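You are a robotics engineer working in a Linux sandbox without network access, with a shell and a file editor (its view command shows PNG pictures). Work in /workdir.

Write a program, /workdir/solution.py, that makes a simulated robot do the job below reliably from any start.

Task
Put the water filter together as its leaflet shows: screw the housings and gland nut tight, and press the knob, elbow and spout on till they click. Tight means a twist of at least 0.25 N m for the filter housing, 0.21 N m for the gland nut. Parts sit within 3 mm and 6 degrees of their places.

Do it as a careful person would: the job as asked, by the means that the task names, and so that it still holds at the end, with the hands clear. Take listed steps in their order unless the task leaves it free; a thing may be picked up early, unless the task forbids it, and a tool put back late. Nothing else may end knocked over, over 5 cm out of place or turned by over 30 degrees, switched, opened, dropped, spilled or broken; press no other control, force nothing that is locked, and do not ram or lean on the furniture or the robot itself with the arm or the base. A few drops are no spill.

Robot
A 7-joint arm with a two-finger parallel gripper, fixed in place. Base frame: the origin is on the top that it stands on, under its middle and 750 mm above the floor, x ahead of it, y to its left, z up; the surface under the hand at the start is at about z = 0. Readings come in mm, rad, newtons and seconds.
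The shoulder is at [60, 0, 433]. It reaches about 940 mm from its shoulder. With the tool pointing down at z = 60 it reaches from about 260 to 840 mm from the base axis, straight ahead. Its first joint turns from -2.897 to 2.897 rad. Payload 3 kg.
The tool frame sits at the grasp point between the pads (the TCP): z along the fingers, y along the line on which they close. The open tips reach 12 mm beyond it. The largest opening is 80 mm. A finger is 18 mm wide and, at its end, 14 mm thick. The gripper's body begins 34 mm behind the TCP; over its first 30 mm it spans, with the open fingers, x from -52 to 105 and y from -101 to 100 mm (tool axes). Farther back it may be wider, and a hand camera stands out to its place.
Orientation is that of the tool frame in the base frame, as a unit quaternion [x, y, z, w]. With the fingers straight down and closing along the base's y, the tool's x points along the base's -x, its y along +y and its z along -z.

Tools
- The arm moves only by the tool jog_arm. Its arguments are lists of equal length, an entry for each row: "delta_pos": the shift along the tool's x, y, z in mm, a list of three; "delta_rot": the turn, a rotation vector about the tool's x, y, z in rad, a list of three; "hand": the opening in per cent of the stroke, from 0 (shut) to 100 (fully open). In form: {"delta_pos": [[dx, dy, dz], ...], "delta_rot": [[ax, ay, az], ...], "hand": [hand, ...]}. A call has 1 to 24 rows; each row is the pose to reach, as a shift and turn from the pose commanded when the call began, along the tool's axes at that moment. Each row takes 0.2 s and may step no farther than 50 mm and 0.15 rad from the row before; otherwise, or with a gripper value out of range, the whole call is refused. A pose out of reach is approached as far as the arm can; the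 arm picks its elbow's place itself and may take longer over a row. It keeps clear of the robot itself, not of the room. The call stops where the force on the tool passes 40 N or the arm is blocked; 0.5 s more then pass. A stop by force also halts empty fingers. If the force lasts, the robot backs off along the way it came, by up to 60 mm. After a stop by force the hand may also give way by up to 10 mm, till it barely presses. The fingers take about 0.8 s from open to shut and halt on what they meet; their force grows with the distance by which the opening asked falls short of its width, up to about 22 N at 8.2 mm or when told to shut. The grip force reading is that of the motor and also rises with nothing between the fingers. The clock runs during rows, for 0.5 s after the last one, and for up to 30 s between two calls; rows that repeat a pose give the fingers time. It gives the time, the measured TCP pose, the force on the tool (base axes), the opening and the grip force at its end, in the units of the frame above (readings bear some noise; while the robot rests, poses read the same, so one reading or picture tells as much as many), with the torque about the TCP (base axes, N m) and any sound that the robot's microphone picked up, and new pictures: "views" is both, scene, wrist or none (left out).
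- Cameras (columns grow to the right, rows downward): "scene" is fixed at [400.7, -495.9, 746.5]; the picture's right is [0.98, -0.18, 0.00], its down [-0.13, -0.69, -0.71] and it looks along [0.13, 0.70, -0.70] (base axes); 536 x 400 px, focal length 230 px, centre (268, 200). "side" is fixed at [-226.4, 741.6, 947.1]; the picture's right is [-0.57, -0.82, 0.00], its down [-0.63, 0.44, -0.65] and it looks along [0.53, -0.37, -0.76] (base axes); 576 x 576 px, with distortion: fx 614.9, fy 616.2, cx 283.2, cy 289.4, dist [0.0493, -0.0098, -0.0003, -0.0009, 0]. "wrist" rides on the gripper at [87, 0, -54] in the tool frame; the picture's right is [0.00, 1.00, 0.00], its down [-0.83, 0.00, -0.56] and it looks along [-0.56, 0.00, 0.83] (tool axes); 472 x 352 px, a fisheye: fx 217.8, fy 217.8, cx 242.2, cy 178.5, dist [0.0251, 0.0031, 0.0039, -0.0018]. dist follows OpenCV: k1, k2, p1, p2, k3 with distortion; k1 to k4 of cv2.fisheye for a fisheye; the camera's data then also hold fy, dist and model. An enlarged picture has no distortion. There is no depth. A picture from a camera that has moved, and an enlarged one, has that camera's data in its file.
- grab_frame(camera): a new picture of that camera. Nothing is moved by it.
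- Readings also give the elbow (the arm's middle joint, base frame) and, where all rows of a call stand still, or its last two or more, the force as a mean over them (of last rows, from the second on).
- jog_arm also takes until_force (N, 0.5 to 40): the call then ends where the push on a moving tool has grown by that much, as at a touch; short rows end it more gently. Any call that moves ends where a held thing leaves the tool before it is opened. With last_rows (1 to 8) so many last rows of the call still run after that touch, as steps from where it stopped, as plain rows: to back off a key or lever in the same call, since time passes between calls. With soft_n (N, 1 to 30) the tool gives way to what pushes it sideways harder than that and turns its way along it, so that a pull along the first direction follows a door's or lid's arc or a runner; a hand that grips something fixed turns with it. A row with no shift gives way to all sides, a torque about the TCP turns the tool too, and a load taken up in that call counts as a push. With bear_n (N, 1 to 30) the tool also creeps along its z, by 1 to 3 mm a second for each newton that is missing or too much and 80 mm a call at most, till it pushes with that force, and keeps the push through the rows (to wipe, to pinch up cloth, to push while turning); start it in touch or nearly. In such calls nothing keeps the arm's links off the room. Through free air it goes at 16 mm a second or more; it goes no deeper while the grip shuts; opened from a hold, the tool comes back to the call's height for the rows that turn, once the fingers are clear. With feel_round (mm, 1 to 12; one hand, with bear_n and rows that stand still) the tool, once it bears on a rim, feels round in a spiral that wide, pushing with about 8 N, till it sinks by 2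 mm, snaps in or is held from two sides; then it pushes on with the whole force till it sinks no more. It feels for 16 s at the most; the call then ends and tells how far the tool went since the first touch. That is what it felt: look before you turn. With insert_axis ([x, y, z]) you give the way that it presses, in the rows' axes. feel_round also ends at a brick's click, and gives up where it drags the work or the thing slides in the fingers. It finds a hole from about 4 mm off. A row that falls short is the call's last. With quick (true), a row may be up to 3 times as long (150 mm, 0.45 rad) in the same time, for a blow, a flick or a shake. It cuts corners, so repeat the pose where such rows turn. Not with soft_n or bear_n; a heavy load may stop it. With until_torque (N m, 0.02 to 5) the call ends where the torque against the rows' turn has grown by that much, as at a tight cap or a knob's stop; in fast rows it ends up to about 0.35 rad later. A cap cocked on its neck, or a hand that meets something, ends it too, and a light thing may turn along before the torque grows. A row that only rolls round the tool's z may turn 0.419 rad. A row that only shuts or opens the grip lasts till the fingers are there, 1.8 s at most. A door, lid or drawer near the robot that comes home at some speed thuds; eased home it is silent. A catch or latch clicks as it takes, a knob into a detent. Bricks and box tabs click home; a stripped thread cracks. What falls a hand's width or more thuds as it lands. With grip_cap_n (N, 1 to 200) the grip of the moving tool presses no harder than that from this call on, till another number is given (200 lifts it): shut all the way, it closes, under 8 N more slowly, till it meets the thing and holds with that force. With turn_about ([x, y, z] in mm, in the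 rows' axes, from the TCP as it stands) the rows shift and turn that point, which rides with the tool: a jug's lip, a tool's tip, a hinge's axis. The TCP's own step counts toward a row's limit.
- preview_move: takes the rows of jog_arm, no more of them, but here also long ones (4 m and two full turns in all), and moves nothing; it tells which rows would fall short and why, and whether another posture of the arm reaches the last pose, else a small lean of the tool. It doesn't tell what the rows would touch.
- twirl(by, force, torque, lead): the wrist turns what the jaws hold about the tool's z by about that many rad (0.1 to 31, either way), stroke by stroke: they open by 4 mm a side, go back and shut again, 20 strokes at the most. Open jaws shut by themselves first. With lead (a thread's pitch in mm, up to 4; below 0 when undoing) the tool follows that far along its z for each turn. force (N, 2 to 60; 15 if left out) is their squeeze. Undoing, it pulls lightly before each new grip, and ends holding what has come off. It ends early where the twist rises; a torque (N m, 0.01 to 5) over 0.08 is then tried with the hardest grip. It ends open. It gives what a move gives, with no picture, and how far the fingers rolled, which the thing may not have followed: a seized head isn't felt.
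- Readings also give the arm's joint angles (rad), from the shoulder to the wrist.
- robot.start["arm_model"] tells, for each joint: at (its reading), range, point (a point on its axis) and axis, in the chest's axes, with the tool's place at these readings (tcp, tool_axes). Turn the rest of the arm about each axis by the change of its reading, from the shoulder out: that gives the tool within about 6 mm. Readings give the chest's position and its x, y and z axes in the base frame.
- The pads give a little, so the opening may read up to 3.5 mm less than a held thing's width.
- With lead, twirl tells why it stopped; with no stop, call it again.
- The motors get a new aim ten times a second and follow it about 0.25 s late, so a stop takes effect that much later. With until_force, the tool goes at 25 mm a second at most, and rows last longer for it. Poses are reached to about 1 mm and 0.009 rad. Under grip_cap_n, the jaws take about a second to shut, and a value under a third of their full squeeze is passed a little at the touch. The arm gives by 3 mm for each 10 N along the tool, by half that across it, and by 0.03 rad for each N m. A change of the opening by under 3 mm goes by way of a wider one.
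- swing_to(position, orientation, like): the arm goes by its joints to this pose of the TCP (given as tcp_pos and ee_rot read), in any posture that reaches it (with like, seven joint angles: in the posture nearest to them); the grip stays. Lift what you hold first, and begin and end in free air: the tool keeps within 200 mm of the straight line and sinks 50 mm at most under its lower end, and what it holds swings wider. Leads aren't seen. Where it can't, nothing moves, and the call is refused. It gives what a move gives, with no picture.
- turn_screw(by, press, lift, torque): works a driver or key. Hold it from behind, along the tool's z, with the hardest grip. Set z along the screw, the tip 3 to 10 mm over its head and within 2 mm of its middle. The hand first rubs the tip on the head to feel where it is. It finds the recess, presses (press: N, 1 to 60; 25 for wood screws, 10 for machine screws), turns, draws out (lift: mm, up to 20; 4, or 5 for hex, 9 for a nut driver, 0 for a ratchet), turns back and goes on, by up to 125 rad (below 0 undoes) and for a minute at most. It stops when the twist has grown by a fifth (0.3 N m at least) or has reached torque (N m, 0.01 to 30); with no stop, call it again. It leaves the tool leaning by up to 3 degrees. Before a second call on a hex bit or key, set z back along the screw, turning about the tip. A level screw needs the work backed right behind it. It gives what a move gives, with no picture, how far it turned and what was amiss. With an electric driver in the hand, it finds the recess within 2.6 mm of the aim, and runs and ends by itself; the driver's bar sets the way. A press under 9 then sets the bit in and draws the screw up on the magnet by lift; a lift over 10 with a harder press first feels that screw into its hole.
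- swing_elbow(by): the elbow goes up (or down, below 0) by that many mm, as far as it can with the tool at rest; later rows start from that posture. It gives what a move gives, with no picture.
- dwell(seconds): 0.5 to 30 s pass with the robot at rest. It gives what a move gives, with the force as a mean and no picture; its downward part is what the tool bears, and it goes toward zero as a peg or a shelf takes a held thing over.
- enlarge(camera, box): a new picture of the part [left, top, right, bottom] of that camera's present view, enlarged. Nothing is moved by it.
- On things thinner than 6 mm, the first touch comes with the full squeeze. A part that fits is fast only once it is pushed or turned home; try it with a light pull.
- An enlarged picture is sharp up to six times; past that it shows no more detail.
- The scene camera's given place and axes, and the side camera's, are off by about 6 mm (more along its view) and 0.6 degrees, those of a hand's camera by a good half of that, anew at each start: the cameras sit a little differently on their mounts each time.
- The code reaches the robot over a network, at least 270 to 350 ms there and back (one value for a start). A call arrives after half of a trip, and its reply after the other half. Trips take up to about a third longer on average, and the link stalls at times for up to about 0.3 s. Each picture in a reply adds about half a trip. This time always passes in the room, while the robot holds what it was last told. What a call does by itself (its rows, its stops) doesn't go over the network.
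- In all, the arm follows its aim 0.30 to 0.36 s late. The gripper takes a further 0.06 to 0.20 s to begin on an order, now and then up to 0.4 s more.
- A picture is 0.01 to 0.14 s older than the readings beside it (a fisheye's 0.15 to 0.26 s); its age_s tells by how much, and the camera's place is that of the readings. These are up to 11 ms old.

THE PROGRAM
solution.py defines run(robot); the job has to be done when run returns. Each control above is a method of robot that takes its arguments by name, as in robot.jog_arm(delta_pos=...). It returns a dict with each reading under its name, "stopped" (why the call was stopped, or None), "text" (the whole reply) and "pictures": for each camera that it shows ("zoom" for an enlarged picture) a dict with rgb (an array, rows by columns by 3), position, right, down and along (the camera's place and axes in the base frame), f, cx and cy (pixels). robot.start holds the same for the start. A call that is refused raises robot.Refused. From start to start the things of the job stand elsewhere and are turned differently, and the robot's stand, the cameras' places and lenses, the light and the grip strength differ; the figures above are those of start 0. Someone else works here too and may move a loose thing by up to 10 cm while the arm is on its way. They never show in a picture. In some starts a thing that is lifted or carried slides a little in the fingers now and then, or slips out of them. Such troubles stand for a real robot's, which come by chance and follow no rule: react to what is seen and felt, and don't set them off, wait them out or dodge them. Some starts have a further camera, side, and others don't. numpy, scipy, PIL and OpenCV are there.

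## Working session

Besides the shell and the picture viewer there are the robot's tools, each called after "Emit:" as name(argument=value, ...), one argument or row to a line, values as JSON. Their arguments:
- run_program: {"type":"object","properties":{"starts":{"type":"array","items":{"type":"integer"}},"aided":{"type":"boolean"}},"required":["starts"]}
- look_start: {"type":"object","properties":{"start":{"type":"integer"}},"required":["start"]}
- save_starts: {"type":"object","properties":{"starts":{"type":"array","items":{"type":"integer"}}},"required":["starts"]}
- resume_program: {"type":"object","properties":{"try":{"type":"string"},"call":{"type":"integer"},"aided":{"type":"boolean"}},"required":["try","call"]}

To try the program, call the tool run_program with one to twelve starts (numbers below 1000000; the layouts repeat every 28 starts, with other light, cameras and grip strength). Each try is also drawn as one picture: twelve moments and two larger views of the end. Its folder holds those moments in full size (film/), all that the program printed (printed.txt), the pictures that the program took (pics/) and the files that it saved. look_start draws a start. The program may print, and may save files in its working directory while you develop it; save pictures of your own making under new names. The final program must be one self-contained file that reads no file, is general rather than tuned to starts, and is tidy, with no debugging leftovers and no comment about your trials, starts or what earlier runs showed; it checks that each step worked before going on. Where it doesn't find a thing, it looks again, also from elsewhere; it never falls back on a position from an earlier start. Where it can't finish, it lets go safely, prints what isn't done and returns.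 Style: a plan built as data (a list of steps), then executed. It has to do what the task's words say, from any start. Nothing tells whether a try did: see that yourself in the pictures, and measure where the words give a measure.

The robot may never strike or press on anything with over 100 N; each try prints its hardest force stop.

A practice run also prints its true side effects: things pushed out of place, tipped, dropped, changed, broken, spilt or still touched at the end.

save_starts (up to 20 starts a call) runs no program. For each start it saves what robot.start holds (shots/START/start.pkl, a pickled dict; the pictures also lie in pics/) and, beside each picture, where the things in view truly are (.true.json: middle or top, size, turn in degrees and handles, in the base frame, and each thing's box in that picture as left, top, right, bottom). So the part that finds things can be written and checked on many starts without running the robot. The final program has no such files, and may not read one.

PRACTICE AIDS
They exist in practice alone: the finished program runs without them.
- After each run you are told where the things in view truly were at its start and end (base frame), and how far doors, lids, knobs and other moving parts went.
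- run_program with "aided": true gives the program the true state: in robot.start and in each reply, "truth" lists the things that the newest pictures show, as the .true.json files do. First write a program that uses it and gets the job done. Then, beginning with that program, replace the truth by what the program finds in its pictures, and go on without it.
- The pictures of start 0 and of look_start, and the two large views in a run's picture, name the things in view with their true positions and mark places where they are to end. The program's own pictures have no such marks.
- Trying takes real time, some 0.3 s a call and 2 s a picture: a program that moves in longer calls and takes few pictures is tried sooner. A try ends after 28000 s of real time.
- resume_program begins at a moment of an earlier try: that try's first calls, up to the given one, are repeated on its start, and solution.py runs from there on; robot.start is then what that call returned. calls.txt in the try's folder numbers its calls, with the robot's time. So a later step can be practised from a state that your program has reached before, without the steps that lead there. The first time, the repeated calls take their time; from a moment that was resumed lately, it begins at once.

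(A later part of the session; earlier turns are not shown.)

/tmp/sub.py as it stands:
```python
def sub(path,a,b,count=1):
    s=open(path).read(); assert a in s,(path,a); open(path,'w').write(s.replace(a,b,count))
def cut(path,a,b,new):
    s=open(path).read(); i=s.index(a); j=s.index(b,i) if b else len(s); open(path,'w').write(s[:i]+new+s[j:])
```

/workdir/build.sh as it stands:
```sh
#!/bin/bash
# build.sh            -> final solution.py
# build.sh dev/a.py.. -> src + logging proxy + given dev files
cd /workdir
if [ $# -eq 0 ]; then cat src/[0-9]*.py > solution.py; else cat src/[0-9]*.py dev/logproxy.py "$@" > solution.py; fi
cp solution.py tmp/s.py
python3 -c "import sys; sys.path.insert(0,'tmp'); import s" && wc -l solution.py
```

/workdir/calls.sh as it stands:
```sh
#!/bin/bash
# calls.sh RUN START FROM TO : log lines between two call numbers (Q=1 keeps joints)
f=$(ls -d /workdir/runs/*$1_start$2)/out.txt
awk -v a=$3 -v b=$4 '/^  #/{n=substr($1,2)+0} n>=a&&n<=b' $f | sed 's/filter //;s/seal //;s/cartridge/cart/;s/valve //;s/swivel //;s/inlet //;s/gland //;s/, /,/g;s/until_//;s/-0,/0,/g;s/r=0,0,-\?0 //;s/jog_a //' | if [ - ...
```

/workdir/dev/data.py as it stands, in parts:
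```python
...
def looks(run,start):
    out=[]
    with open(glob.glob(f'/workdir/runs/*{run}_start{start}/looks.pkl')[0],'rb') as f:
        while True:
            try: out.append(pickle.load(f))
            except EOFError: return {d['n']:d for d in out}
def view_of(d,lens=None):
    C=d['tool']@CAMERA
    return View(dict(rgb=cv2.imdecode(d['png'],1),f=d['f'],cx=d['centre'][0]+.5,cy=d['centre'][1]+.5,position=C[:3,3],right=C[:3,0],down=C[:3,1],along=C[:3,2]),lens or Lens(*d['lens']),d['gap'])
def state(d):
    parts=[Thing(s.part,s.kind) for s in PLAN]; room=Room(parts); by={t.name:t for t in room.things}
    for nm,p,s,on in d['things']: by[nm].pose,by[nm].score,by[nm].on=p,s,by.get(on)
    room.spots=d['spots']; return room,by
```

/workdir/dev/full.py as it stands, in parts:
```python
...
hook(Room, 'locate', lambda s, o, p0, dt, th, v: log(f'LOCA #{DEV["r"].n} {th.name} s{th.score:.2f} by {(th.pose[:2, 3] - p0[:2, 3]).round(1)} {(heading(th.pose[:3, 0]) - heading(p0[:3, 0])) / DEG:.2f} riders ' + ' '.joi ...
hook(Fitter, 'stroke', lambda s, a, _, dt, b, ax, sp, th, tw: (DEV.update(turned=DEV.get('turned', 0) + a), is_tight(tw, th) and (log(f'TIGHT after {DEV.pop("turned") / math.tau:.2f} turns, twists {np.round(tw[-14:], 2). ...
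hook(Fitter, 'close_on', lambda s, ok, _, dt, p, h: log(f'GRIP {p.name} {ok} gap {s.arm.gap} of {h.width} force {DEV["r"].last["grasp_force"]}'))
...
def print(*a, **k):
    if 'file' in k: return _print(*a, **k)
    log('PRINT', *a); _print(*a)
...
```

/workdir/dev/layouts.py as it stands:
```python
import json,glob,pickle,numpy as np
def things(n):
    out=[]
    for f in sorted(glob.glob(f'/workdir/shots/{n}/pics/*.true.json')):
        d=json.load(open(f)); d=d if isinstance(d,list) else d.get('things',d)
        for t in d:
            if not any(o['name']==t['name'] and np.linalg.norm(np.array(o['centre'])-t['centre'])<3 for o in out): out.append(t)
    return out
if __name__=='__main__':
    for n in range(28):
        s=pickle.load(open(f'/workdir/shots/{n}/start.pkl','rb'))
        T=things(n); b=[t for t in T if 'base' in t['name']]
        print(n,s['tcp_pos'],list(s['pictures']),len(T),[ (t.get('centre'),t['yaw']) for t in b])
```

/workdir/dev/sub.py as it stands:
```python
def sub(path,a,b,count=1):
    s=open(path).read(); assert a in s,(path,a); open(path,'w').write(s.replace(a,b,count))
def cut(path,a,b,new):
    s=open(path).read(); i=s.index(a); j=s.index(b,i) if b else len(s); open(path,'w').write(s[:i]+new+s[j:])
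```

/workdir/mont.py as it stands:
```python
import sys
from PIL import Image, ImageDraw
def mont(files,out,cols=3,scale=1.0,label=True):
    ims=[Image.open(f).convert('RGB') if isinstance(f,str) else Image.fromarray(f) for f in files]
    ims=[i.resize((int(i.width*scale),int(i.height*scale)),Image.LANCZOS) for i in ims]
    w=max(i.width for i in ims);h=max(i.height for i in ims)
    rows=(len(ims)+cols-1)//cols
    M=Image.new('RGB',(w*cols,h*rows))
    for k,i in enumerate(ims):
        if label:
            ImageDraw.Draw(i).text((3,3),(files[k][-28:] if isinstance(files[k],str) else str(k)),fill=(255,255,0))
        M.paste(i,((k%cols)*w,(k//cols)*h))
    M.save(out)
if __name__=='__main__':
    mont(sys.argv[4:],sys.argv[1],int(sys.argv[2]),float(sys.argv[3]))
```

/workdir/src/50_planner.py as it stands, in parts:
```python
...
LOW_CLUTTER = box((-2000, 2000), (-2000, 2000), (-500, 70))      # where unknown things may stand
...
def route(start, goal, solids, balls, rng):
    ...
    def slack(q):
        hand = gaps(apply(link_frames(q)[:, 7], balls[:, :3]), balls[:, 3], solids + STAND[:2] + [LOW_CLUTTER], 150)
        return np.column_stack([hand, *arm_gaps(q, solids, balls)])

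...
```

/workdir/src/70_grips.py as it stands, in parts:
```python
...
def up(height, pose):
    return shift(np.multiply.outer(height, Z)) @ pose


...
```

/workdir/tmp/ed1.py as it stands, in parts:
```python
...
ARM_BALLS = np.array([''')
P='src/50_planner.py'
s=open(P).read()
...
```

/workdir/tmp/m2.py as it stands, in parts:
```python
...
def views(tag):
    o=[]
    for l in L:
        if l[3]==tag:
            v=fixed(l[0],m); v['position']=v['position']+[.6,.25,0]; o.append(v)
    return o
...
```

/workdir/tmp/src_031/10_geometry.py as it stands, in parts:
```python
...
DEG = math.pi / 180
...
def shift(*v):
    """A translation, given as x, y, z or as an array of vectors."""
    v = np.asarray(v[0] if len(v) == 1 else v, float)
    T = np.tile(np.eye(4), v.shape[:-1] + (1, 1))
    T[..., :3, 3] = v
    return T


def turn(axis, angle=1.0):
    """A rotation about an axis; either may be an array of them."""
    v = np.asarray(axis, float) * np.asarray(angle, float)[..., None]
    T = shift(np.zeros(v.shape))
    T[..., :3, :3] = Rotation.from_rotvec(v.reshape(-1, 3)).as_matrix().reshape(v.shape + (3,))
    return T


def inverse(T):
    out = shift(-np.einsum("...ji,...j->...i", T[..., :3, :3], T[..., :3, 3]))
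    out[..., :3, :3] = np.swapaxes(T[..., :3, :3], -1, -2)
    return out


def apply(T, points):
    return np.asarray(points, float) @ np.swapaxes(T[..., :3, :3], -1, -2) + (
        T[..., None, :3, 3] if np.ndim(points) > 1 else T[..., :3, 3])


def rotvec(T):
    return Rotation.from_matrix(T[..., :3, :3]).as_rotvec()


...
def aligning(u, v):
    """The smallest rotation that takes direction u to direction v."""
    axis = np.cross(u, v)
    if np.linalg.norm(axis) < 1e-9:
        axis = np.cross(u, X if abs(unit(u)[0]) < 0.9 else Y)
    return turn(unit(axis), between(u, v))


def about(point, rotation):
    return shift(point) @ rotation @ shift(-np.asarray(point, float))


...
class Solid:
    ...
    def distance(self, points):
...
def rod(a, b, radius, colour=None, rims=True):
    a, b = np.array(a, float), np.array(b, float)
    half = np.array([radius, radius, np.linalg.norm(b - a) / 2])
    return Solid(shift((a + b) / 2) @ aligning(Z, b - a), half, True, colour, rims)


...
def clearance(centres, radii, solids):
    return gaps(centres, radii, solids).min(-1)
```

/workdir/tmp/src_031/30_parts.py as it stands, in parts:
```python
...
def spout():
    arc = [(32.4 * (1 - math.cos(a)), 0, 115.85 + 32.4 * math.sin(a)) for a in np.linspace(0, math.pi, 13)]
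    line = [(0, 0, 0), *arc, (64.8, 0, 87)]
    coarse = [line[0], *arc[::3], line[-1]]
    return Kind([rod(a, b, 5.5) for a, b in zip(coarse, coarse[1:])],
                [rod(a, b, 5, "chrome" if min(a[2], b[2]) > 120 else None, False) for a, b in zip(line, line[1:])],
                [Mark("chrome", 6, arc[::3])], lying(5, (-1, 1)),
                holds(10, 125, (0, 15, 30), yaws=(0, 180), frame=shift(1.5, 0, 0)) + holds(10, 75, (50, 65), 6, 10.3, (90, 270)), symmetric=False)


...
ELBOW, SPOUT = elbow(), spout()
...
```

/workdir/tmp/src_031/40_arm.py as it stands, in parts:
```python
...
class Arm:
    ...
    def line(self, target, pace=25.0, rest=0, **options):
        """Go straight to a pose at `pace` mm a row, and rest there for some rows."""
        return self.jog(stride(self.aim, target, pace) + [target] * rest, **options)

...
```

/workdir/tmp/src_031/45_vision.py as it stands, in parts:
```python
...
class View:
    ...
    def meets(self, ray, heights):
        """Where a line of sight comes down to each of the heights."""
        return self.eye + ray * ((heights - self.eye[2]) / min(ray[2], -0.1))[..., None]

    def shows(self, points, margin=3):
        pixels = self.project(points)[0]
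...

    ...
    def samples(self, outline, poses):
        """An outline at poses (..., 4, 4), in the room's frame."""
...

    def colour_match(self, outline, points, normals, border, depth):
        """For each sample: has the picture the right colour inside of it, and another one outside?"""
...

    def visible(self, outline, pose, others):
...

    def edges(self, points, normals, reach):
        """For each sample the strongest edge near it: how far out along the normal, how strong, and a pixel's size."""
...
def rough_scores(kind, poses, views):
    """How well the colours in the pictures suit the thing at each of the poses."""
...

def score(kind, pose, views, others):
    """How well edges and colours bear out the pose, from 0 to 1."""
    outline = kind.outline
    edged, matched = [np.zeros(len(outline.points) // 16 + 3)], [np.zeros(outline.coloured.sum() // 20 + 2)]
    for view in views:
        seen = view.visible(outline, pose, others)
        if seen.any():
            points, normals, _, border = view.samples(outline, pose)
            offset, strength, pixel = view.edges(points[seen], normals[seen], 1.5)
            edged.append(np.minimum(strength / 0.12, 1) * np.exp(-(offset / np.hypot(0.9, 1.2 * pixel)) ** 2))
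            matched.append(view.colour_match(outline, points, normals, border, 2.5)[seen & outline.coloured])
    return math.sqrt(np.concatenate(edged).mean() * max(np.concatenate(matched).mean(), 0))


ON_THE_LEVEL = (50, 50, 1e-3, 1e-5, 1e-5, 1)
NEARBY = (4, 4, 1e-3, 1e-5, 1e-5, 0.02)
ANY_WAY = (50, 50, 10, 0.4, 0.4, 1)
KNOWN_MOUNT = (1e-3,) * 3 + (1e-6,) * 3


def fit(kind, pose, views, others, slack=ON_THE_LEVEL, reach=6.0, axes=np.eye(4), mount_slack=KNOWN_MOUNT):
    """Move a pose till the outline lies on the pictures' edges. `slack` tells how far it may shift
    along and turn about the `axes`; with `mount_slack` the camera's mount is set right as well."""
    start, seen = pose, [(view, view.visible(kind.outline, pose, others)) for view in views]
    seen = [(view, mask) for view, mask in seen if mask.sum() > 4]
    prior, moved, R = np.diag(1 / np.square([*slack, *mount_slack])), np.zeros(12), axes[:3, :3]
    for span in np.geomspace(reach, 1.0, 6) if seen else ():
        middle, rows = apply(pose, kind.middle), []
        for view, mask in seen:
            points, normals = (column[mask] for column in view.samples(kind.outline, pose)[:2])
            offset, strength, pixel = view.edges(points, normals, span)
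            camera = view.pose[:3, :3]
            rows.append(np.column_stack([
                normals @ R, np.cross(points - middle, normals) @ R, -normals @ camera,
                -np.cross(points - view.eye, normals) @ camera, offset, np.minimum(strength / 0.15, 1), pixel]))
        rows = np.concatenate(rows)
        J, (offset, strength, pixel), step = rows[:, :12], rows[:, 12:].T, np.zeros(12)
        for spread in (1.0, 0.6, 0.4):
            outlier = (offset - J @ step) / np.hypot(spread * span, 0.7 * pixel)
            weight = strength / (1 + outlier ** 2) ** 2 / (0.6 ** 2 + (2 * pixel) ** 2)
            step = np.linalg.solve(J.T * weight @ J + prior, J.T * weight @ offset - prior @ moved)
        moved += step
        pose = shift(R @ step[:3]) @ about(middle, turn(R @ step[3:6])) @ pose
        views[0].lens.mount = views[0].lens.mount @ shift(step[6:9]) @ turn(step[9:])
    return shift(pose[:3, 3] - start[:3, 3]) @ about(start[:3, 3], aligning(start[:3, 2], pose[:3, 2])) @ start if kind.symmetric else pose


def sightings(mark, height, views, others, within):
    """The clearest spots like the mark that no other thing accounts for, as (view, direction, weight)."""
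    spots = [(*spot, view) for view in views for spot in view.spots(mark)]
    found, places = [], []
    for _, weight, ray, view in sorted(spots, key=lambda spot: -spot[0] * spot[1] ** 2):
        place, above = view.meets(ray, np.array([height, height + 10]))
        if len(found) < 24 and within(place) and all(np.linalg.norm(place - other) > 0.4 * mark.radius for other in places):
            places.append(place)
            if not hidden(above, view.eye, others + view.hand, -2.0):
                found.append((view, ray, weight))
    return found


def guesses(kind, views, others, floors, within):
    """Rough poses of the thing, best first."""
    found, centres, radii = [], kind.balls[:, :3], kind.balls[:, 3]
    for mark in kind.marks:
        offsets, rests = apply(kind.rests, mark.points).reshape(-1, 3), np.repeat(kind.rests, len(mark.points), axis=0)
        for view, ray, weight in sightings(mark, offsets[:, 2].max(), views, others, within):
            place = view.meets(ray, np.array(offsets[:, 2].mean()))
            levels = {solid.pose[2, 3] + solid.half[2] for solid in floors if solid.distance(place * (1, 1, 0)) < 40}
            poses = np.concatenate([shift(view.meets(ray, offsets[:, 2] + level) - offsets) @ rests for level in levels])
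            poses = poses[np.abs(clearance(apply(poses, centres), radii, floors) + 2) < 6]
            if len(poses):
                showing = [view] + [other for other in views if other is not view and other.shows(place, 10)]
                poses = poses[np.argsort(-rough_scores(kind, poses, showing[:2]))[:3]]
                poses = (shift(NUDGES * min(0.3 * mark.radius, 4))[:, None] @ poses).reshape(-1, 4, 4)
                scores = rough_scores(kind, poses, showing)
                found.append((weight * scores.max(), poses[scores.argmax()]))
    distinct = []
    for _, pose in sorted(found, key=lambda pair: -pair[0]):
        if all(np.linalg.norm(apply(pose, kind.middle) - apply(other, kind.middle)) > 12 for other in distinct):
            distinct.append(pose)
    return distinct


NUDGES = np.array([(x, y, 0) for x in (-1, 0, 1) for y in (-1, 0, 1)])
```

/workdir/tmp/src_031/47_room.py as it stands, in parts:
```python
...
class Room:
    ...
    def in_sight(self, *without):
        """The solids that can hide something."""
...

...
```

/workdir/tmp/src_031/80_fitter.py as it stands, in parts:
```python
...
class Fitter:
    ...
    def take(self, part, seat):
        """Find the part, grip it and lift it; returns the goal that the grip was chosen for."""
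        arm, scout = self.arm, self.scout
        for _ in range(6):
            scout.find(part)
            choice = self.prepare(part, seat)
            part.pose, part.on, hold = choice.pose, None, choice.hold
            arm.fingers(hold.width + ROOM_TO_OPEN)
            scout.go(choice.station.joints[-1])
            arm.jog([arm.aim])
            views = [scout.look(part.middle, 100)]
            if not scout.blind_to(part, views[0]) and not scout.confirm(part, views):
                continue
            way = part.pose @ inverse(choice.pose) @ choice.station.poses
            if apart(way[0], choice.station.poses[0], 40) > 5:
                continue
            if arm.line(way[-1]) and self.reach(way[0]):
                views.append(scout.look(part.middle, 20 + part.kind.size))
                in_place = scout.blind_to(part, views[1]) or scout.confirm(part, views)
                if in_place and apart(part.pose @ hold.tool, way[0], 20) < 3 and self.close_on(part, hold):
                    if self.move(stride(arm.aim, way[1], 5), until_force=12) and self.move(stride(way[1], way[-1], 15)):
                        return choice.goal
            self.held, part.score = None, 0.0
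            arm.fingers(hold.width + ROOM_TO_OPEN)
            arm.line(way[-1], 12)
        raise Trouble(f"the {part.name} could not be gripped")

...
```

```bash
cd /workdir && python3 - <<'E'
import sys; sys.path.insert(0,'dev')
from sub import *
sub('src/50_planner.py','[LOW_CLUTTER], 150)','[LOW_CLUTTER])')
E
for s in 12 3 16 0 4; do echo $s $(grep -m1 GRIP runs/031_start$s/out.txt | sed 's/.*force//'); grep -h "TIGHT\|STROKES" runs/031_start$s/out.txt | tr '\n' ' ' | sed 's/STROKES/\n/g;s/, /,/g;s/TIGHT after//g' | sed 's/twists \[.*\(\(,[^,]*\)\{7\}\)/\1/'; echo; done; W=150 ./calls.sh 031 3 500 512
```

```text
12 32.9

 (0,1,3.0)  3.03 turns,,0.03,0.04,-0.01,-0.02,-0.41,0.53,0.73] 
 (0,2,3.0)  3.04 turns,,0.05,0.04,0.02,-0.42,0.44,0.87,1.04] 
 (0,2,3.0)  3.08 turns,,-0.02,0.04,0.03,-0.4,0.14,0.69,0.93] 
 (36,8,0.45)  3.11 turns,,0.38,0.35,0.32,0.22,0.31,0.34,0.31] 
3 20.6

 (0,1,3.0)  3.07 turns,,0.03,0.07,0.04,0.05,-0.54,0.76,0.92] 
 (0,2,3.0)  3.04 turns,,0.02,0.03,0.0,-0.03,-0.53,0.53,1.0] 
 (0,2,3.0)  3.05 turns,,0.04,0.06,0.05,-0.41,0.36,0.54,0.86] 
 (28,6,1.0)  3.45 turns,,0.06,0.08,0.31,0.33,0.32,0.28,0.23] 
16 23.7

 (0,1,3.0)  3.03 turns,,0.05,0.03,0.05,0.04,-0.45,0.56,0.75] 
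 (0,2,3.0)  3.03 turns,,0.04,0.03,0.05,0.01,-0.45,0.55,0.72] 
 (0,3,3.0)  3.08 turns,,0.05,-0.02,0.04,-0.04,-0.41,0.5,0.7] 
 (20,5,1.0)  3.21 turns,,0.16,0.13,0.11,0.16,0.23,0.39,0.39] 
0 21.9

 (0,1,3.0)  3.03 turns,,0.01,0.04,0.05,0.06,-0.6,0.6,0.89] 
 (0,2,3.0)  3.04 turns,,0.02,0.05,0.02,0.03,-0.45,0.76,0.94] 
 (0,4,1.6)  3.05 turns,,0.04,-0.31,0.48,0.4,0.31,0.47,0.59] 
4 26.5

 (0,4,0.8)  3.07 turns,,-0.06,0.07,-0.4,0.09,0.32,0.73,0.98] 
 (0,4,1.6)  3.07 turns,,-0.02,0.03,-0.09,0.08,-0.56,0.73,1.02] 
  #500 n=2 d=0,0,0 r=0.023,0,0.044 h=0.0 > t1279 p 269.4,-187.8,50.7 F -0.1,0.5,3.3 M 0.11,0.08,0.38 g 29.9  
  #501 n=2 d=0,0,0 r=0.023,0,0.044 h=0.0 > t1281 p 269.5,-187.8,50.7 F -0.2,-0.8,-0.2 M -0.13,0.01,0.16 g 30.2  
  #502 n=2 d=0,0,0 r=0.024,0,0.044 h=0.0 > t1282 p 269.3,-187.8,50.7 F -1.2,-0.5,0.7 M 0.06,0.04,0.28 g 30.3  
  #503 n=2 d=0.1,0,0 r=0.023,0,0.044 h=0.0 > t1284 p 269.4,-187.8,50.7 F -0.4,0.2,0.1 M 0.1,0.03,0.26 g 30.2  
  #504 n=2 d=0,0,0.1 r=0.024,0,0.045 h=0.0 > t1285 p 269.9,-187.8,50.7 F 1.4,-0.7,2.8 M -0.12,-0.01,0.22 g 30.3  
  #505 n=2 d=0,0,-0 r=0.023,0,0.044 h=0.0 > t1286 p 269,-187.9,50.6 F 1.8,0.9,4.5 M 0.07,0.06,0.12 g 30.2  
  #506 n=2 d=0,0,-0 r=0.024,0,0.044 h=0.0 > t1288 p 268.5,-187.7,50.6 F -2.1,-2.1,0.5 M 0.03,0,0.15 g 30.4  
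  #507 n=2 d=0,0,-0 r=0.023,0,0.044 h=0.0 > t1289 p 269.2,-187.7,50.7 F -1.2,-1.4,0.1 M 0.07,-0.02,0.13 g 30.3  
  #508 n=2 d=0,0,0 r=0.071,0,0.132 h=0.0 torque=0.31 > t1291 p 270.7,-188.4,50.5 F 0,0.2,0 M -0.04,0.04,-0.06 g 29.4 row 2: the torque grew by the amo
  #509 n=13 d=1.1,0.3,-1.1 r=-0.467,0,-0.869 h=0.0 > t1295 p 269.3,-187.5,51.6 F 0.2,0,0.2 M 0.13,0.13,0.15 g 29.9  
  #510 n=14 d=0.3,0,0.7 r=0.469,0,0.883 h=0.0 torque=0.31 > t1296 p 268.5,-188.1,51.3 F -1,-1.1,-0.2 M -0.01,0,-0.15 g 30.0 row 2: the torque grew by 
  #511 n=2 d=-0.3,-0.3,1.2 r=0.024,-0.001,0.044 h=0.0 > t1298 p 269,-187.7,51.3 F -3,-0.8,4.2 M -0.06,-0.05,0.22 g 30.0  
  #512 n=2 d=0,0,0 r=0.023,0,0.044 h=0.0 > t1299 p 269.5,-187.1,51.5 F -1.3,-0.6,3.3 M -0.04,0.01,0.3 g 30.1  
```

```bash
cd /workdir && cat > tmp/ed2.py <<'E'
import sys; sys.path.insert(0,'dev')
from sub import *
V='src/45_vision.py'
cut(V,'ON_THE_LEVEL =','def sightings','''ON_THE_LEVEL = (50, 50, 1e-3, 1e-5, 1e-5, 1)
NEARBY = (4, 4, 1e-3, 1e-5, 1e-5, 0.02)
IN_PLACE = (1, 1, 1e-3, 1e-5, 1e-5, 0.1)
ANY_WAY = (50, 50, 10, 0.4, 0.4, 1)
KNOWN_MOUNT = (1e-3,) * 3 + (1e-6,) * 3
SWELL = 0.3               # by how much an outline may look too wide or too narrow all round


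def fit(kind, pose, views, others, slack=ON_THE_LEVEL, reach=6.0, axes=None, mount_slack=KNOWN_MOUNT):
    """Move a pose till the outline lies on the pictures' edges. `slack` tells how far it may shift
    along and turn about the `axes`; with `mount_slack` the camera's mount is set right as well."""
    start, seen = pose, [(view, view.visible(kind.outline, pose, others)) for view in views]
    seen = [(view, mask) for view, mask in seen if mask.sum() > 4]
    axes = shift(apply(pose, kind.middle)) if axes is None else axes
    prior, moved, R = np.diag(1 / np.square([*slack, *mount_slack, SWELL])), np.zeros(13), axes[:3, :3]
    for span in np.geomspace(reach, 1.0, 6) if seen else ():
        pivot, rows = apply(axes, moved[:3]), []
        for view, mask in seen:
            points, normals = (column[mask] for column in view.samples(kind.outline, pose)[:2])
            offset, strength, pixel = view.edges(points, normals, span)
            camera = view.pose[:3, :3]
            rows.append(np.column_stack([
                normals @ R, np.cross(points - pivot, normals) @ R, -normals @ camera, -np.cross(points - view.eye, normals) @ camera,
                np.ones(len(points)), offset, np.minimum(strength / 0.15, 1), pixel]))
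        rows = np.concatenate(rows)
        J, (offset, strength, pixel), step = rows[:, :13], rows[:, 13:].T, np.zeros(13)
        for spread in (1.0, 0.6, 0.4):
            outlier = (offset - J @ step) / np.hypot(spread * span, 0.7 * pixel)
            weight = strength / (1 + outlier ** 2) ** 2 / (0.6 ** 2 + (2 * pixel) ** 2)
            step = np.linalg.solve(J.T * weight @ J + prior, J.T * weight @ offset - prior @ moved)
        moved[:12] += step[:12]
        pose = shift(R @ step[:3]) @ about(pivot, turn(R @ step[3:6])) @ pose
        views[0].lens.mount = views[0].lens.mount @ shift(step[6:9]) @ turn(step[9:12])
    return shift(pose[:3, 3] - start[:3, 3]) @ about(start[:3, 3], aligning(start[:3, 2], pose[:3, 2])) @ start if kind.symmetric else pose


''')
cut(V,'def guesses(','NUDGES = ','''def guesses(kind, views, others, floors, within):
    """Rough poses of the thing, best first; at each place one for every side that it may rest on."""
    found, centres, radii = [], kind.balls[:, :3], kind.balls[:, 3]
    for mark in kind.marks:
        offsets, rests = apply(kind.rests, mark.points).reshape(-1, 3), np.repeat(kind.rests, len(mark.points), axis=0)
        for view, ray, weight in sightings(mark, offsets[:, 2].max(), views, others, within):
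            place = view.meets(ray, np.array(offsets[:, 2].mean()))
            levels = {solid.pose[2, 3] + solid.half[2] for solid in floors if solid.distance(place * (1, 1, 0)) < 40}
            poses = np.concatenate([shift(view.meets(ray, offsets[:, 2] + level) - offsets) @ rests for level in levels])
            poses = poses[np.abs(clearance(apply(poses, centres), radii, floors) + 2) < 6]
            showing = [view] + [other for other in views if other is not view and other.shows(place, 10)]
            for some in (poses[poses[:, 2, 2] > 0.5], poses[poses[:, 2, 2] < 0.5]):
                if len(some):
                    some = some[np.argsort(-rough_scores(kind, some, showing[:2]))[:3]]
                    some = (shift(NUDGES * min(0.3 * mark.radius, 4))[:, None] @ some).reshape(-1, 4, 4)
                    scores = rough_scores(kind, some, showing)
                    found.append((weight * scores.max(), some[scores.argmax()]))
    distinct = []
    for _, pose in sorted(found, key=lambda pair: -pair[0]):
        if all(np.linalg.norm(apply(pose, kind.middle) - apply(other, kind.middle)) > 12 or pose[:3, 2] @ other[:3, 2] < 0.7
               for other in distinct):
            distinct.append(pose)
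    return distinct


''')
P='src/30_parts.py'
sub(P,'''[rod(a, b, 5, "chrome" if min(a[2], b[2]) > 120 else None, False) for a, b in zip(line, line[1:])]''','''[rod(a, b, 5, "chrome" if min(a[2], b[2]) > 120 else None, a is line[0]) for a, b in zip(line, line[1:])]''')
E
python3 tmp/ed2.py && sed -i 's/choice.station/choice.carry.pick/g' src/80_fitter.py && ./build.sh && grep -h "^SRCH.*views 2 " runs/029_*/out.txt runs/031_*/out.txt | grep -v spout | awk '{print $3,$4,$5,$6,$7}' | sed 's/filter //;s/ [123] / /;s/(.*//' | sort | awk '{k=$1" "$2; for(i=1;i<=NF;i++) if($i ~ /^s0/) a[k]=a[k]" "substr($i,3)} END{for(k in a) print k,a[k]}'
```

```text
1709 solution.py
seal ring  .80 .81 .81 .82 .82 .82 .82 .82 .82 .82 .82 .83 .83 .89 .89
valve spindle  .80 .82 .82 .83 .84 .84
inlet elbow  .74 .76 .79 .79
gland nut  .58 .61 .62 .62 .79 .86 .86 .87 .88 .90
valve knob  .00 .60 .62 .62 .64 .74 .84 .85 .86 .88
housing True  .73 .74 .74 .74 .74 .74 .74 .74 .74 .74 .74 .74 .74 .74 .74 .74 .74 .74 .75 .75 .75 .75 .75 .75 .75 .75 .75 .75 .75 .75 .75 .75 .75 .75 .75 .75 .75 .75 .75 .75
```

```bash
cd /workdir && diff -rq src tmp/src_031; grep -n "def carrying\|def unlike\|LOW_CLUTTER\|SWELL\|def choose\|carry.pick" src/*.py | cut -c1-140; ls runs | tail -3
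```

```text
Files src/20_kinematics.py and tmp/src_031/20_kinematics.py differ
Files src/30_parts.py and tmp/src_031/30_parts.py differ
Files src/45_vision.py and tmp/src_031/45_vision.py differ
Files src/50_planner.py and tmp/src_031/50_planner.py differ
Files src/70_grips.py and tmp/src_031/70_grips.py differ
Files src/80_fitter.py and tmp/src_031/80_fitter.py differ
src/45_vision.py:135:SWELL = 0.3               # by how much an outline may look too wide or too narrow all round
src/45_vision.py:144:    prior, moved, R = np.diag(1 / np.square([*slack, *mount_slack, SWELL])), np.zeros(13), axes[:3, :3]
src/50_planner.py:5:LOW_CLUTTER = box((-2000, 2000), (-2000, 2000), (-500, 70))      # where unknown things may stand
src/50_planner.py:73:        hand = gaps(apply(link_frames(q)[:, 7], balls[:, :3]), balls[:, 3], solids + STAND[:2] + [LOW_CLUTTER])
src/50_planner.py:143:def carrying(picks, place, solids, balls, rng):
src/50_planner.py:157:def unlike(postures, costs, count):
src/70_grips.py:66:def choose(part, goal, solids, toll, rng):
src/70_grips.py:108:def choose_strokes(thread, pose, solids, joints):
src/80_fitter.py:73:            scout.go(choice.carry.pick.joints[-1])
src/80_fitter.py:78:            way = part.pose @ inverse(choice.pose) @ choice.carry.pick.poses
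src/80_fitter.py:79:            if apart(way[0], choice.carry.pick.poses[0], 40) > 5:
031_start3
031_start4
031_start9
```

```bash
cd /workdir && cat > tmp/t14.py <<'E'
# in-hand hypotheses against truth
import sys; sys.path.insert(0,'dev')
from data import *
SLID=(1e-3,1e-3,3,1e-5,1e-5,1e-5); ASKEW=(.5,.3,.5,1e-5,.15,1e-5)
R={}
for f in sorted(sum((glob.glob(f'runs/{r}_*/looks.pkl') for r in sys.argv[1:]),[])):
    run,start=f.split('/')[1].split('_start'); 
    for n,d in looks(run,start).items():
        if not d['held'] or not d['truth']: continue
        room,by=state(d); p=by[d['held']]; v=view_of(d); o=room.in_sight(p); k=p.kind
        def err(pose):
            c=apply(pose,(8.5,0,20) if k is ELBOW else (32.4,0,76) if k is SPOUT else k.middle)
            t=min((t for t in d['truth'] if p.name.rstrip(' 123') in t['name']),key=lambda t:np.linalg.norm(c-t['centre'])); return c-t['centre'],t['tilt']
        s0=score(k,p.pose,[v],o)
        s1,p1=max(((score(k,q,[v],o),q) for q in (fit(k,up(-z,p.pose),[v],o,SLID,3) for z in (1,5,9,13,17))),key=lambda a:a[0])
        b=p1 if s1>s0+.02 else p.pose
        p2=fit(k,fit(k,b,[v],o,ASKEW,8,d['pose']),[v],o,ASKEW,3,d['pose']); s2=score(k,p2,[v],o)
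        e0,tilt=err(p.pose); dz=p1[2,3]-p.pose[2,3]; rot=rotvec(inverse(d['pose'])@p2@inverse(b)@d['pose'])[1]/DEG
        R.setdefault(p.name.rstrip(' 123'),[]).append((f'{run}/{start}#{n}',e0[2],tilt,s0,dz,s1-s0,rot,s2-max(s0,s1)))
for name,rows in R.items():
    quiet=[r for r in rows if abs(r[1])<1.9 and r[2]%90<2]; a=np.array([r[3:] for r in quiet])
    if len(a): print(name,len(a),'s0',a[:,0].min().round(2),a[:,0].mean().round(2),'dz',a[:,1].min().round(1),a[:,1].max().round(1),'gain',a[:,2].max().round(2),'rot',a[:,3].min().round(1),a[:,3].max().round(1),'gain',a[:,4].max().round(2))
    for r in rows:
        if r not in quiet or (abs(r[4])>2.5 and r[5]>.02): print('     %s slid %.1f tilt %d s0 %.2f | dz %.1f gain %.2f | rot %.1f gain %.2f'%r)
E
python3 tmp/t14.py 031 2>&1 | cut -c1-150
```

```text
seal ring 21 s0 0.59 0.68 dz -2.0 1.2 gain 0.13 rot -4.5 2.9 gain 0.09
     031/10#62 slid -1.4 tilt 2 s0 0.64 | dz 0.8 gain 0.06 | rot -0.2 gain 0.01
     031/12#84 slid 3.3 tilt 3 s0 0.54 | dz -4.4 gain 0.19 | rot -0.7 gain 0.03
     031/16#137 slid -1.5 tilt 4 s0 0.74 | dz 1.0 gain 0.05 | rot -1.0 gain 0.00
white cartridge 9 s0 0.42 0.52 dz 0.3 1.1 gain 0.09 rot -0.4 2.3 gain 0.08
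black cartridge 7 s0 0.57 0.64 dz -2.0 1.3 gain 0.08 rot -1.2 0.7 gain 0.03
     031/3#186 slid 7.0 tilt 0 s0 0.46 | dz -7.3 gain 0.20 | rot 0.6 gain 0.06
orange cartridge 8 s0 0.58 0.67 dz 0.4 1.1 gain 0.06 rot -0.2 0.5 gain 0.1
filter housing 21 s0 0.44 0.56 dz -10.3 1.9 gain 0.05 rot -0.0 0.6 gain 0.08
     031/4#302 slid 15.7 tilt 1 s0 0.36 | dz -14.6 gain 0.19 | rot -0.4 gain 0.12
valve spindle 4 s0 0.64 0.66 dz -0.6 1.2 gain 0.02 rot -3.1 -2.1 gain 0.08
gland nut 2 s0 0.71 0.76 dz -0.1 0.5 gain 0.03 rot -0.0 0.2 gain 0.01
     031/16#428 slid 2.8 tilt 0 s0 0.47 | dz -2.4 gain 0.34 | rot -0.2 gain 0.01
valve knob 3 s0 0.47 0.65 dz -1.2 0.5 gain 0.03 rot 2.1 7.6 gain 0.08
     031/16#592 slid 0.2 tilt 96 s0 0.55 | dz -0.3 gain -0.01 | rot 2.9 gain 0.01
     031/16#612 slid 3.9 tilt 89 s0 0.52 | dz -3.3 gain 0.04 | rot 2.1 gain -0.00
inlet elbow 4 s0 0.38 0.52 dz -6.0 0.2 gain 0.1 rot -1.5 2.5 gain 0.06
     031/12#616 slid -0.4 tilt 2 s0 0.40 | dz 1.4 gain 0.12 | rot -1.6 gain 0.04
     031/3#597 slid 0.9 tilt 0 s0 0.42 | dz -6.0 gain 0.10 | rot -1.5 gain -0.01
swivel spout 2 s0 0.0 0.0 dz -0.5 -0.1 gain 0.0 rot 1.6 1.7 gain 0.0
     031/12#684 slid -4.2 tilt 3 s0 0.00 | dz -1.5 gain 0.00 | rot -0.3 gain 0.00
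     031/12#694 slid -8.7 tilt 6 s0 0.00 | dz -0.7 gain 0.00 | rot 0.6 gain 0.00
     031/12#709 slid -10.2 tilt 8 s0 0.00 | dz -1.4 gain 0.00 | rot -0.7 gain 0.00
     031/3#630 slid 0.4 tilt 21 s0 0.35 | dz -3.0 gain -0.35 | rot 4.1 gain 0.04
     031/3#642 slid -0.3 tilt 21 s0 0.34 | dz -2.7 gain -0.34 | rot 4.1 gain 0.03
```

```bash
cd /workdir && cat > tmp/ed3.py <<'E'
import sys; sys.path.insert(0,'dev')
from sub import *
V='src/45_vision.py'
cut(V,'def score(kind','ON_THE_LEVEL =','''def score(kind, pose, views, others, ignore=np.zeros(3)):
    """How well edges and colours bear out the pose, from 0 to 1. Edges that face along `ignore` do not count."""
    outline = kind.outline
    edged, counted = 0.0, (len(outline.points) // 16) * (1 - ignore @ ignore) + 3
    matched = [np.zeros(outline.coloured.sum() // 20 + 2)]
    for view in views:
        seen = view.visible(outline, pose, others)
        if seen.any():
            points, normals, _, border = view.samples(outline, pose)
            offset, strength, pixel = view.edges(points[seen], normals[seen], 1.5)
            weight = 1 - (normals[seen] @ ignore) ** 2
            edged += weight @ (np.minimum(strength / 0.12, 1) * np.exp(-(offset / np.hypot(0.9, 1.2 * pixel)) ** 2))
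            counted += weight.sum()
            matched.append(view.colour_match(outline, points, normals, border, 2.5)[seen & outline.coloured])
    return math.sqrt(edged / counted * max(np.concatenate(matched).mean(), 0.05))


''')
E
python3 tmp/ed3.py && ./build.sh && cat > tmp/t14.py <<'E'
# in-hand hypotheses against truth
import sys; sys.path.insert(0,'dev')
from data import *
SLID=(1e-3,1e-3,3,1e-5,1e-5,1e-5); ASKEW=(.5,.3,.5,1e-5,.1,1e-5)
R={}
for f in sorted(sum((glob.glob(f'runs/{r}_*/looks.pkl') for r in sys.argv[1:]),[])):
    run,start=f.split('/')[1].split('_start'); 
    for n,d in looks(run,start).items():
        if not d['held'] or not d['truth']: continue
        room,by=state(d); p=by[d['held']]; v=view_of(d); o=room.in_sight(p); k=p.kind; T=d['pose']
        def err(pose):
            c=apply(pose,(8.5,0,20) if k is ELBOW else (32.4,0,76) if k is SPOUT else k.middle)
            t=min((t for t in d['truth'] if p.name.rstrip(' 123') in t['name']),key=lambda t:np.linalg.norm(c-t['centre'])); return c-t['centre'],t['tilt']
        sc=lambda q:score(k,q,[v],o,T[:3,1])
        s0=max(sc(p.pose),sc(fit(k,p.pose,[v],o,(.1,.1,.1,1e-5,1e-5,1e-5),1.5)))
        s1,p1=max(((sc(q),q) for q in (fit(k,up(-z,p.pose),[v],o,SLID,3) for z in (1,5,9,13,17))),key=lambda a:a[0])
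        b=p1 if s1>s0*1.3 else p.pose
        s2,p2=max(((sc(q),q) for q in (fit(k,T@turn(Y,a*DEG)@inverse(T)@b,[v],o,ASKEW,3,T) for a in (-6,-3,0,3,6))),key=lambda a:a[0])
        e0,tilt=err(p.pose); dz=p1[2,3]-p.pose[2,3]; rot=rotvec(inverse(T)@p2@inverse(b)@T)[1]/DEG
        R.setdefault(p.name.rstrip(' 123'),[]).append((f'{run}/{start}#{n}',e0[2],tilt,s0,dz,s1/s0,rot,s2/max(s0,s1)))
for name,rows in R.items():
    quiet=[r for r in rows if abs(r[1])<1.9 and r[2]%90<2]; a=np.array([r[3:] for r in quiet])
    if len(a): print(name,len(a),'s0',a[:,0].min().round(2),a[:,0].mean().round(2),'dz',a[:,1].min().round(1),a[:,1].max().round(1),'gain',a[:,2].max().round(2),'rot',a[:,3].min().round(1),a[:,3].max().round(1),'gain',a[:,4].max().round(2))
    for r in rows:
        if (r not in quiet and abs(r[1])>2) or (abs(r[4])>2.5 and r[5]>1.1) or (abs(r[6])>1.5 and r[7]>1.15): print('     %s slid %.1f tilt %d s0 %.2f | dz %.1f gain %.2f | rot %.1f gain %.2f'%r)
E
python3 tmp/t14.py 029 031 2>&1 | grep -v 029/9#2 | cut -c1-150
```

```text
1712 solution.py
seal ring 30 s0 0.57 0.67 dz -2.0 1.2 gain 1.32 rot -3.9 4.0 gain 1.14
     029/9#97 slid -2.1 tilt 3 s0 0.65 | dz 0.9 gain 1.06 | rot -3.2 gain 0.99
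     031/12#84 slid 3.3 tilt 3 s0 0.53 | dz -4.4 gain 1.42 | rot -0.2 gain 1.03
white cartridge 12 s0 0.44 0.55 dz -2.5 1.1 gain 1.33 rot -0.4 0.5 gain 1.23
     029/9#115 slid -0.3 tilt 0 s0 0.45 | dz -2.5 gain 1.12 | rot -0.4 gain 1.23
black cartridge 10 s0 0.53 0.65 dz -2.0 1.3 gain 1.32 rot -1.2 0.7 gain 1.1
     031/3#186 slid 7.0 tilt 0 s0 0.37 | dz -7.3 gain 1.87 | rot 0.6 gain 1.07
orange cartridge 10 s0 0.62 0.69 dz 0.4 1.1 gain 1.19 rot -0.7 0.7 gain 1.03
     029/12#154 slid 7.2 tilt 0 s0 0.36 | dz -6.8 gain 1.95 | rot 0.3 gain 1.04
filter housing 28 s0 0.48 0.6 dz -1.3 1.9 gain 1.1 rot -0.1 0.6 gain 1.13
     031/4#302 slid 15.7 tilt 1 s0 0.38 | dz -14.6 gain 1.68 | rot -0.3 gain 1.09
valve spindle 5 s0 0.63 0.69 dz -0.6 1.2 gain 1.02 rot -3.9 -1.4 gain 1.2
     029/27#348 slid -0.6 tilt 0 s0 0.63 | dz 0.4 gain 0.99 | rot -3.9 gain 1.20
gland nut 4 s0 0.75 0.8 dz -0.2 0.6 gain 1.04 rot -0.2 0.3 gain 1.01
     031/16#428 slid 2.8 tilt 0 s0 0.47 | dz -2.4 gain 1.75 | rot -0.2 gain 1.00
valve knob 5 s0 0.49 0.68 dz -1.2 1.0 gain 1.22 rot -10.9 3.1 gain 1.14
     031/16#612 slid 3.9 tilt 89 s0 0.53 | dz -3.3 gain 1.11 | rot 1.5 gain 1.03
inlet elbow 8 s0 0.39 0.52 dz -17.7 1.0 gain 1.22 rot -5.0 5.1 gain 1.09
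     029/12#586 slid 1.5 tilt 0 s0 0.39 | dz -17.7 gain 1.16 | rot 5.1 gain 0.97
     029/12#604 slid -0.2 tilt 5 s0 0.39 | dz -0.1 gain 1.00 | rot -4.0 gain 1.35
     031/3#597 slid 0.9 tilt 0 s0 0.42 | dz -6.0 gain 1.22 | rot -5.0 gain 1.09
swivel spout 2 s0 0.14 0.15 dz -15.3 -0.5 gain 1.04 rot 3.5 3.6 gain 1.26
     029/12#631 slid -9.8 tilt 15 s0 0.10 | dz -17.2 gain 1.08 | rot -5.6 gain 0.89
     029/12#642 slid -9.8 tilt 16 s0 0.10 | dz -18.0 gain 1.05 | rot 5.8 gain 0.98
     029/12#653 slid -9.6 tilt 16 s0 0.10 | dz -13.5 gain 1.23 | rot -3.4 gain 0.92
     029/12#665 slid -9.9 tilt 16 s0 0.08 | dz -12.4 gain 1.15 | rot 3.1 gain 0.94
     029/27#587 slid -7.3 tilt 13 s0 0.10 | dz -5.5 gain 1.08 | rot 1.4 gain 1.01
     031/12#674 slid -0.4 tilt 1 s0 0.15 | dz -0.5 gain 1.01 | rot 3.6 gain 1.18
     031/12#684 slid -4.2 tilt 3 s0 0.15 | dz -7.3 gain 1.11 | rot 3.9 gain 1.00
     031/12#694 slid -8.7 tilt 6 s0 0.09 | dz -7.7 gain 1.61 | rot 3.0 gain 1.12
     031/12#709 slid -10.2 tilt 8 s0 0.07 | dz -9.0 gain 1.76 | rot 4.2 gain 1.13
     031/3#618 slid 0.4 tilt 1 s0 0.14 | dz -15.3 gain 1.04 | rot 3.5 gain 1.26
     031/3#642 slid -0.3 tilt 21 s0 0.21 | dz -13.5 gain 0.55 | rot 5.2 gain 1.19
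```

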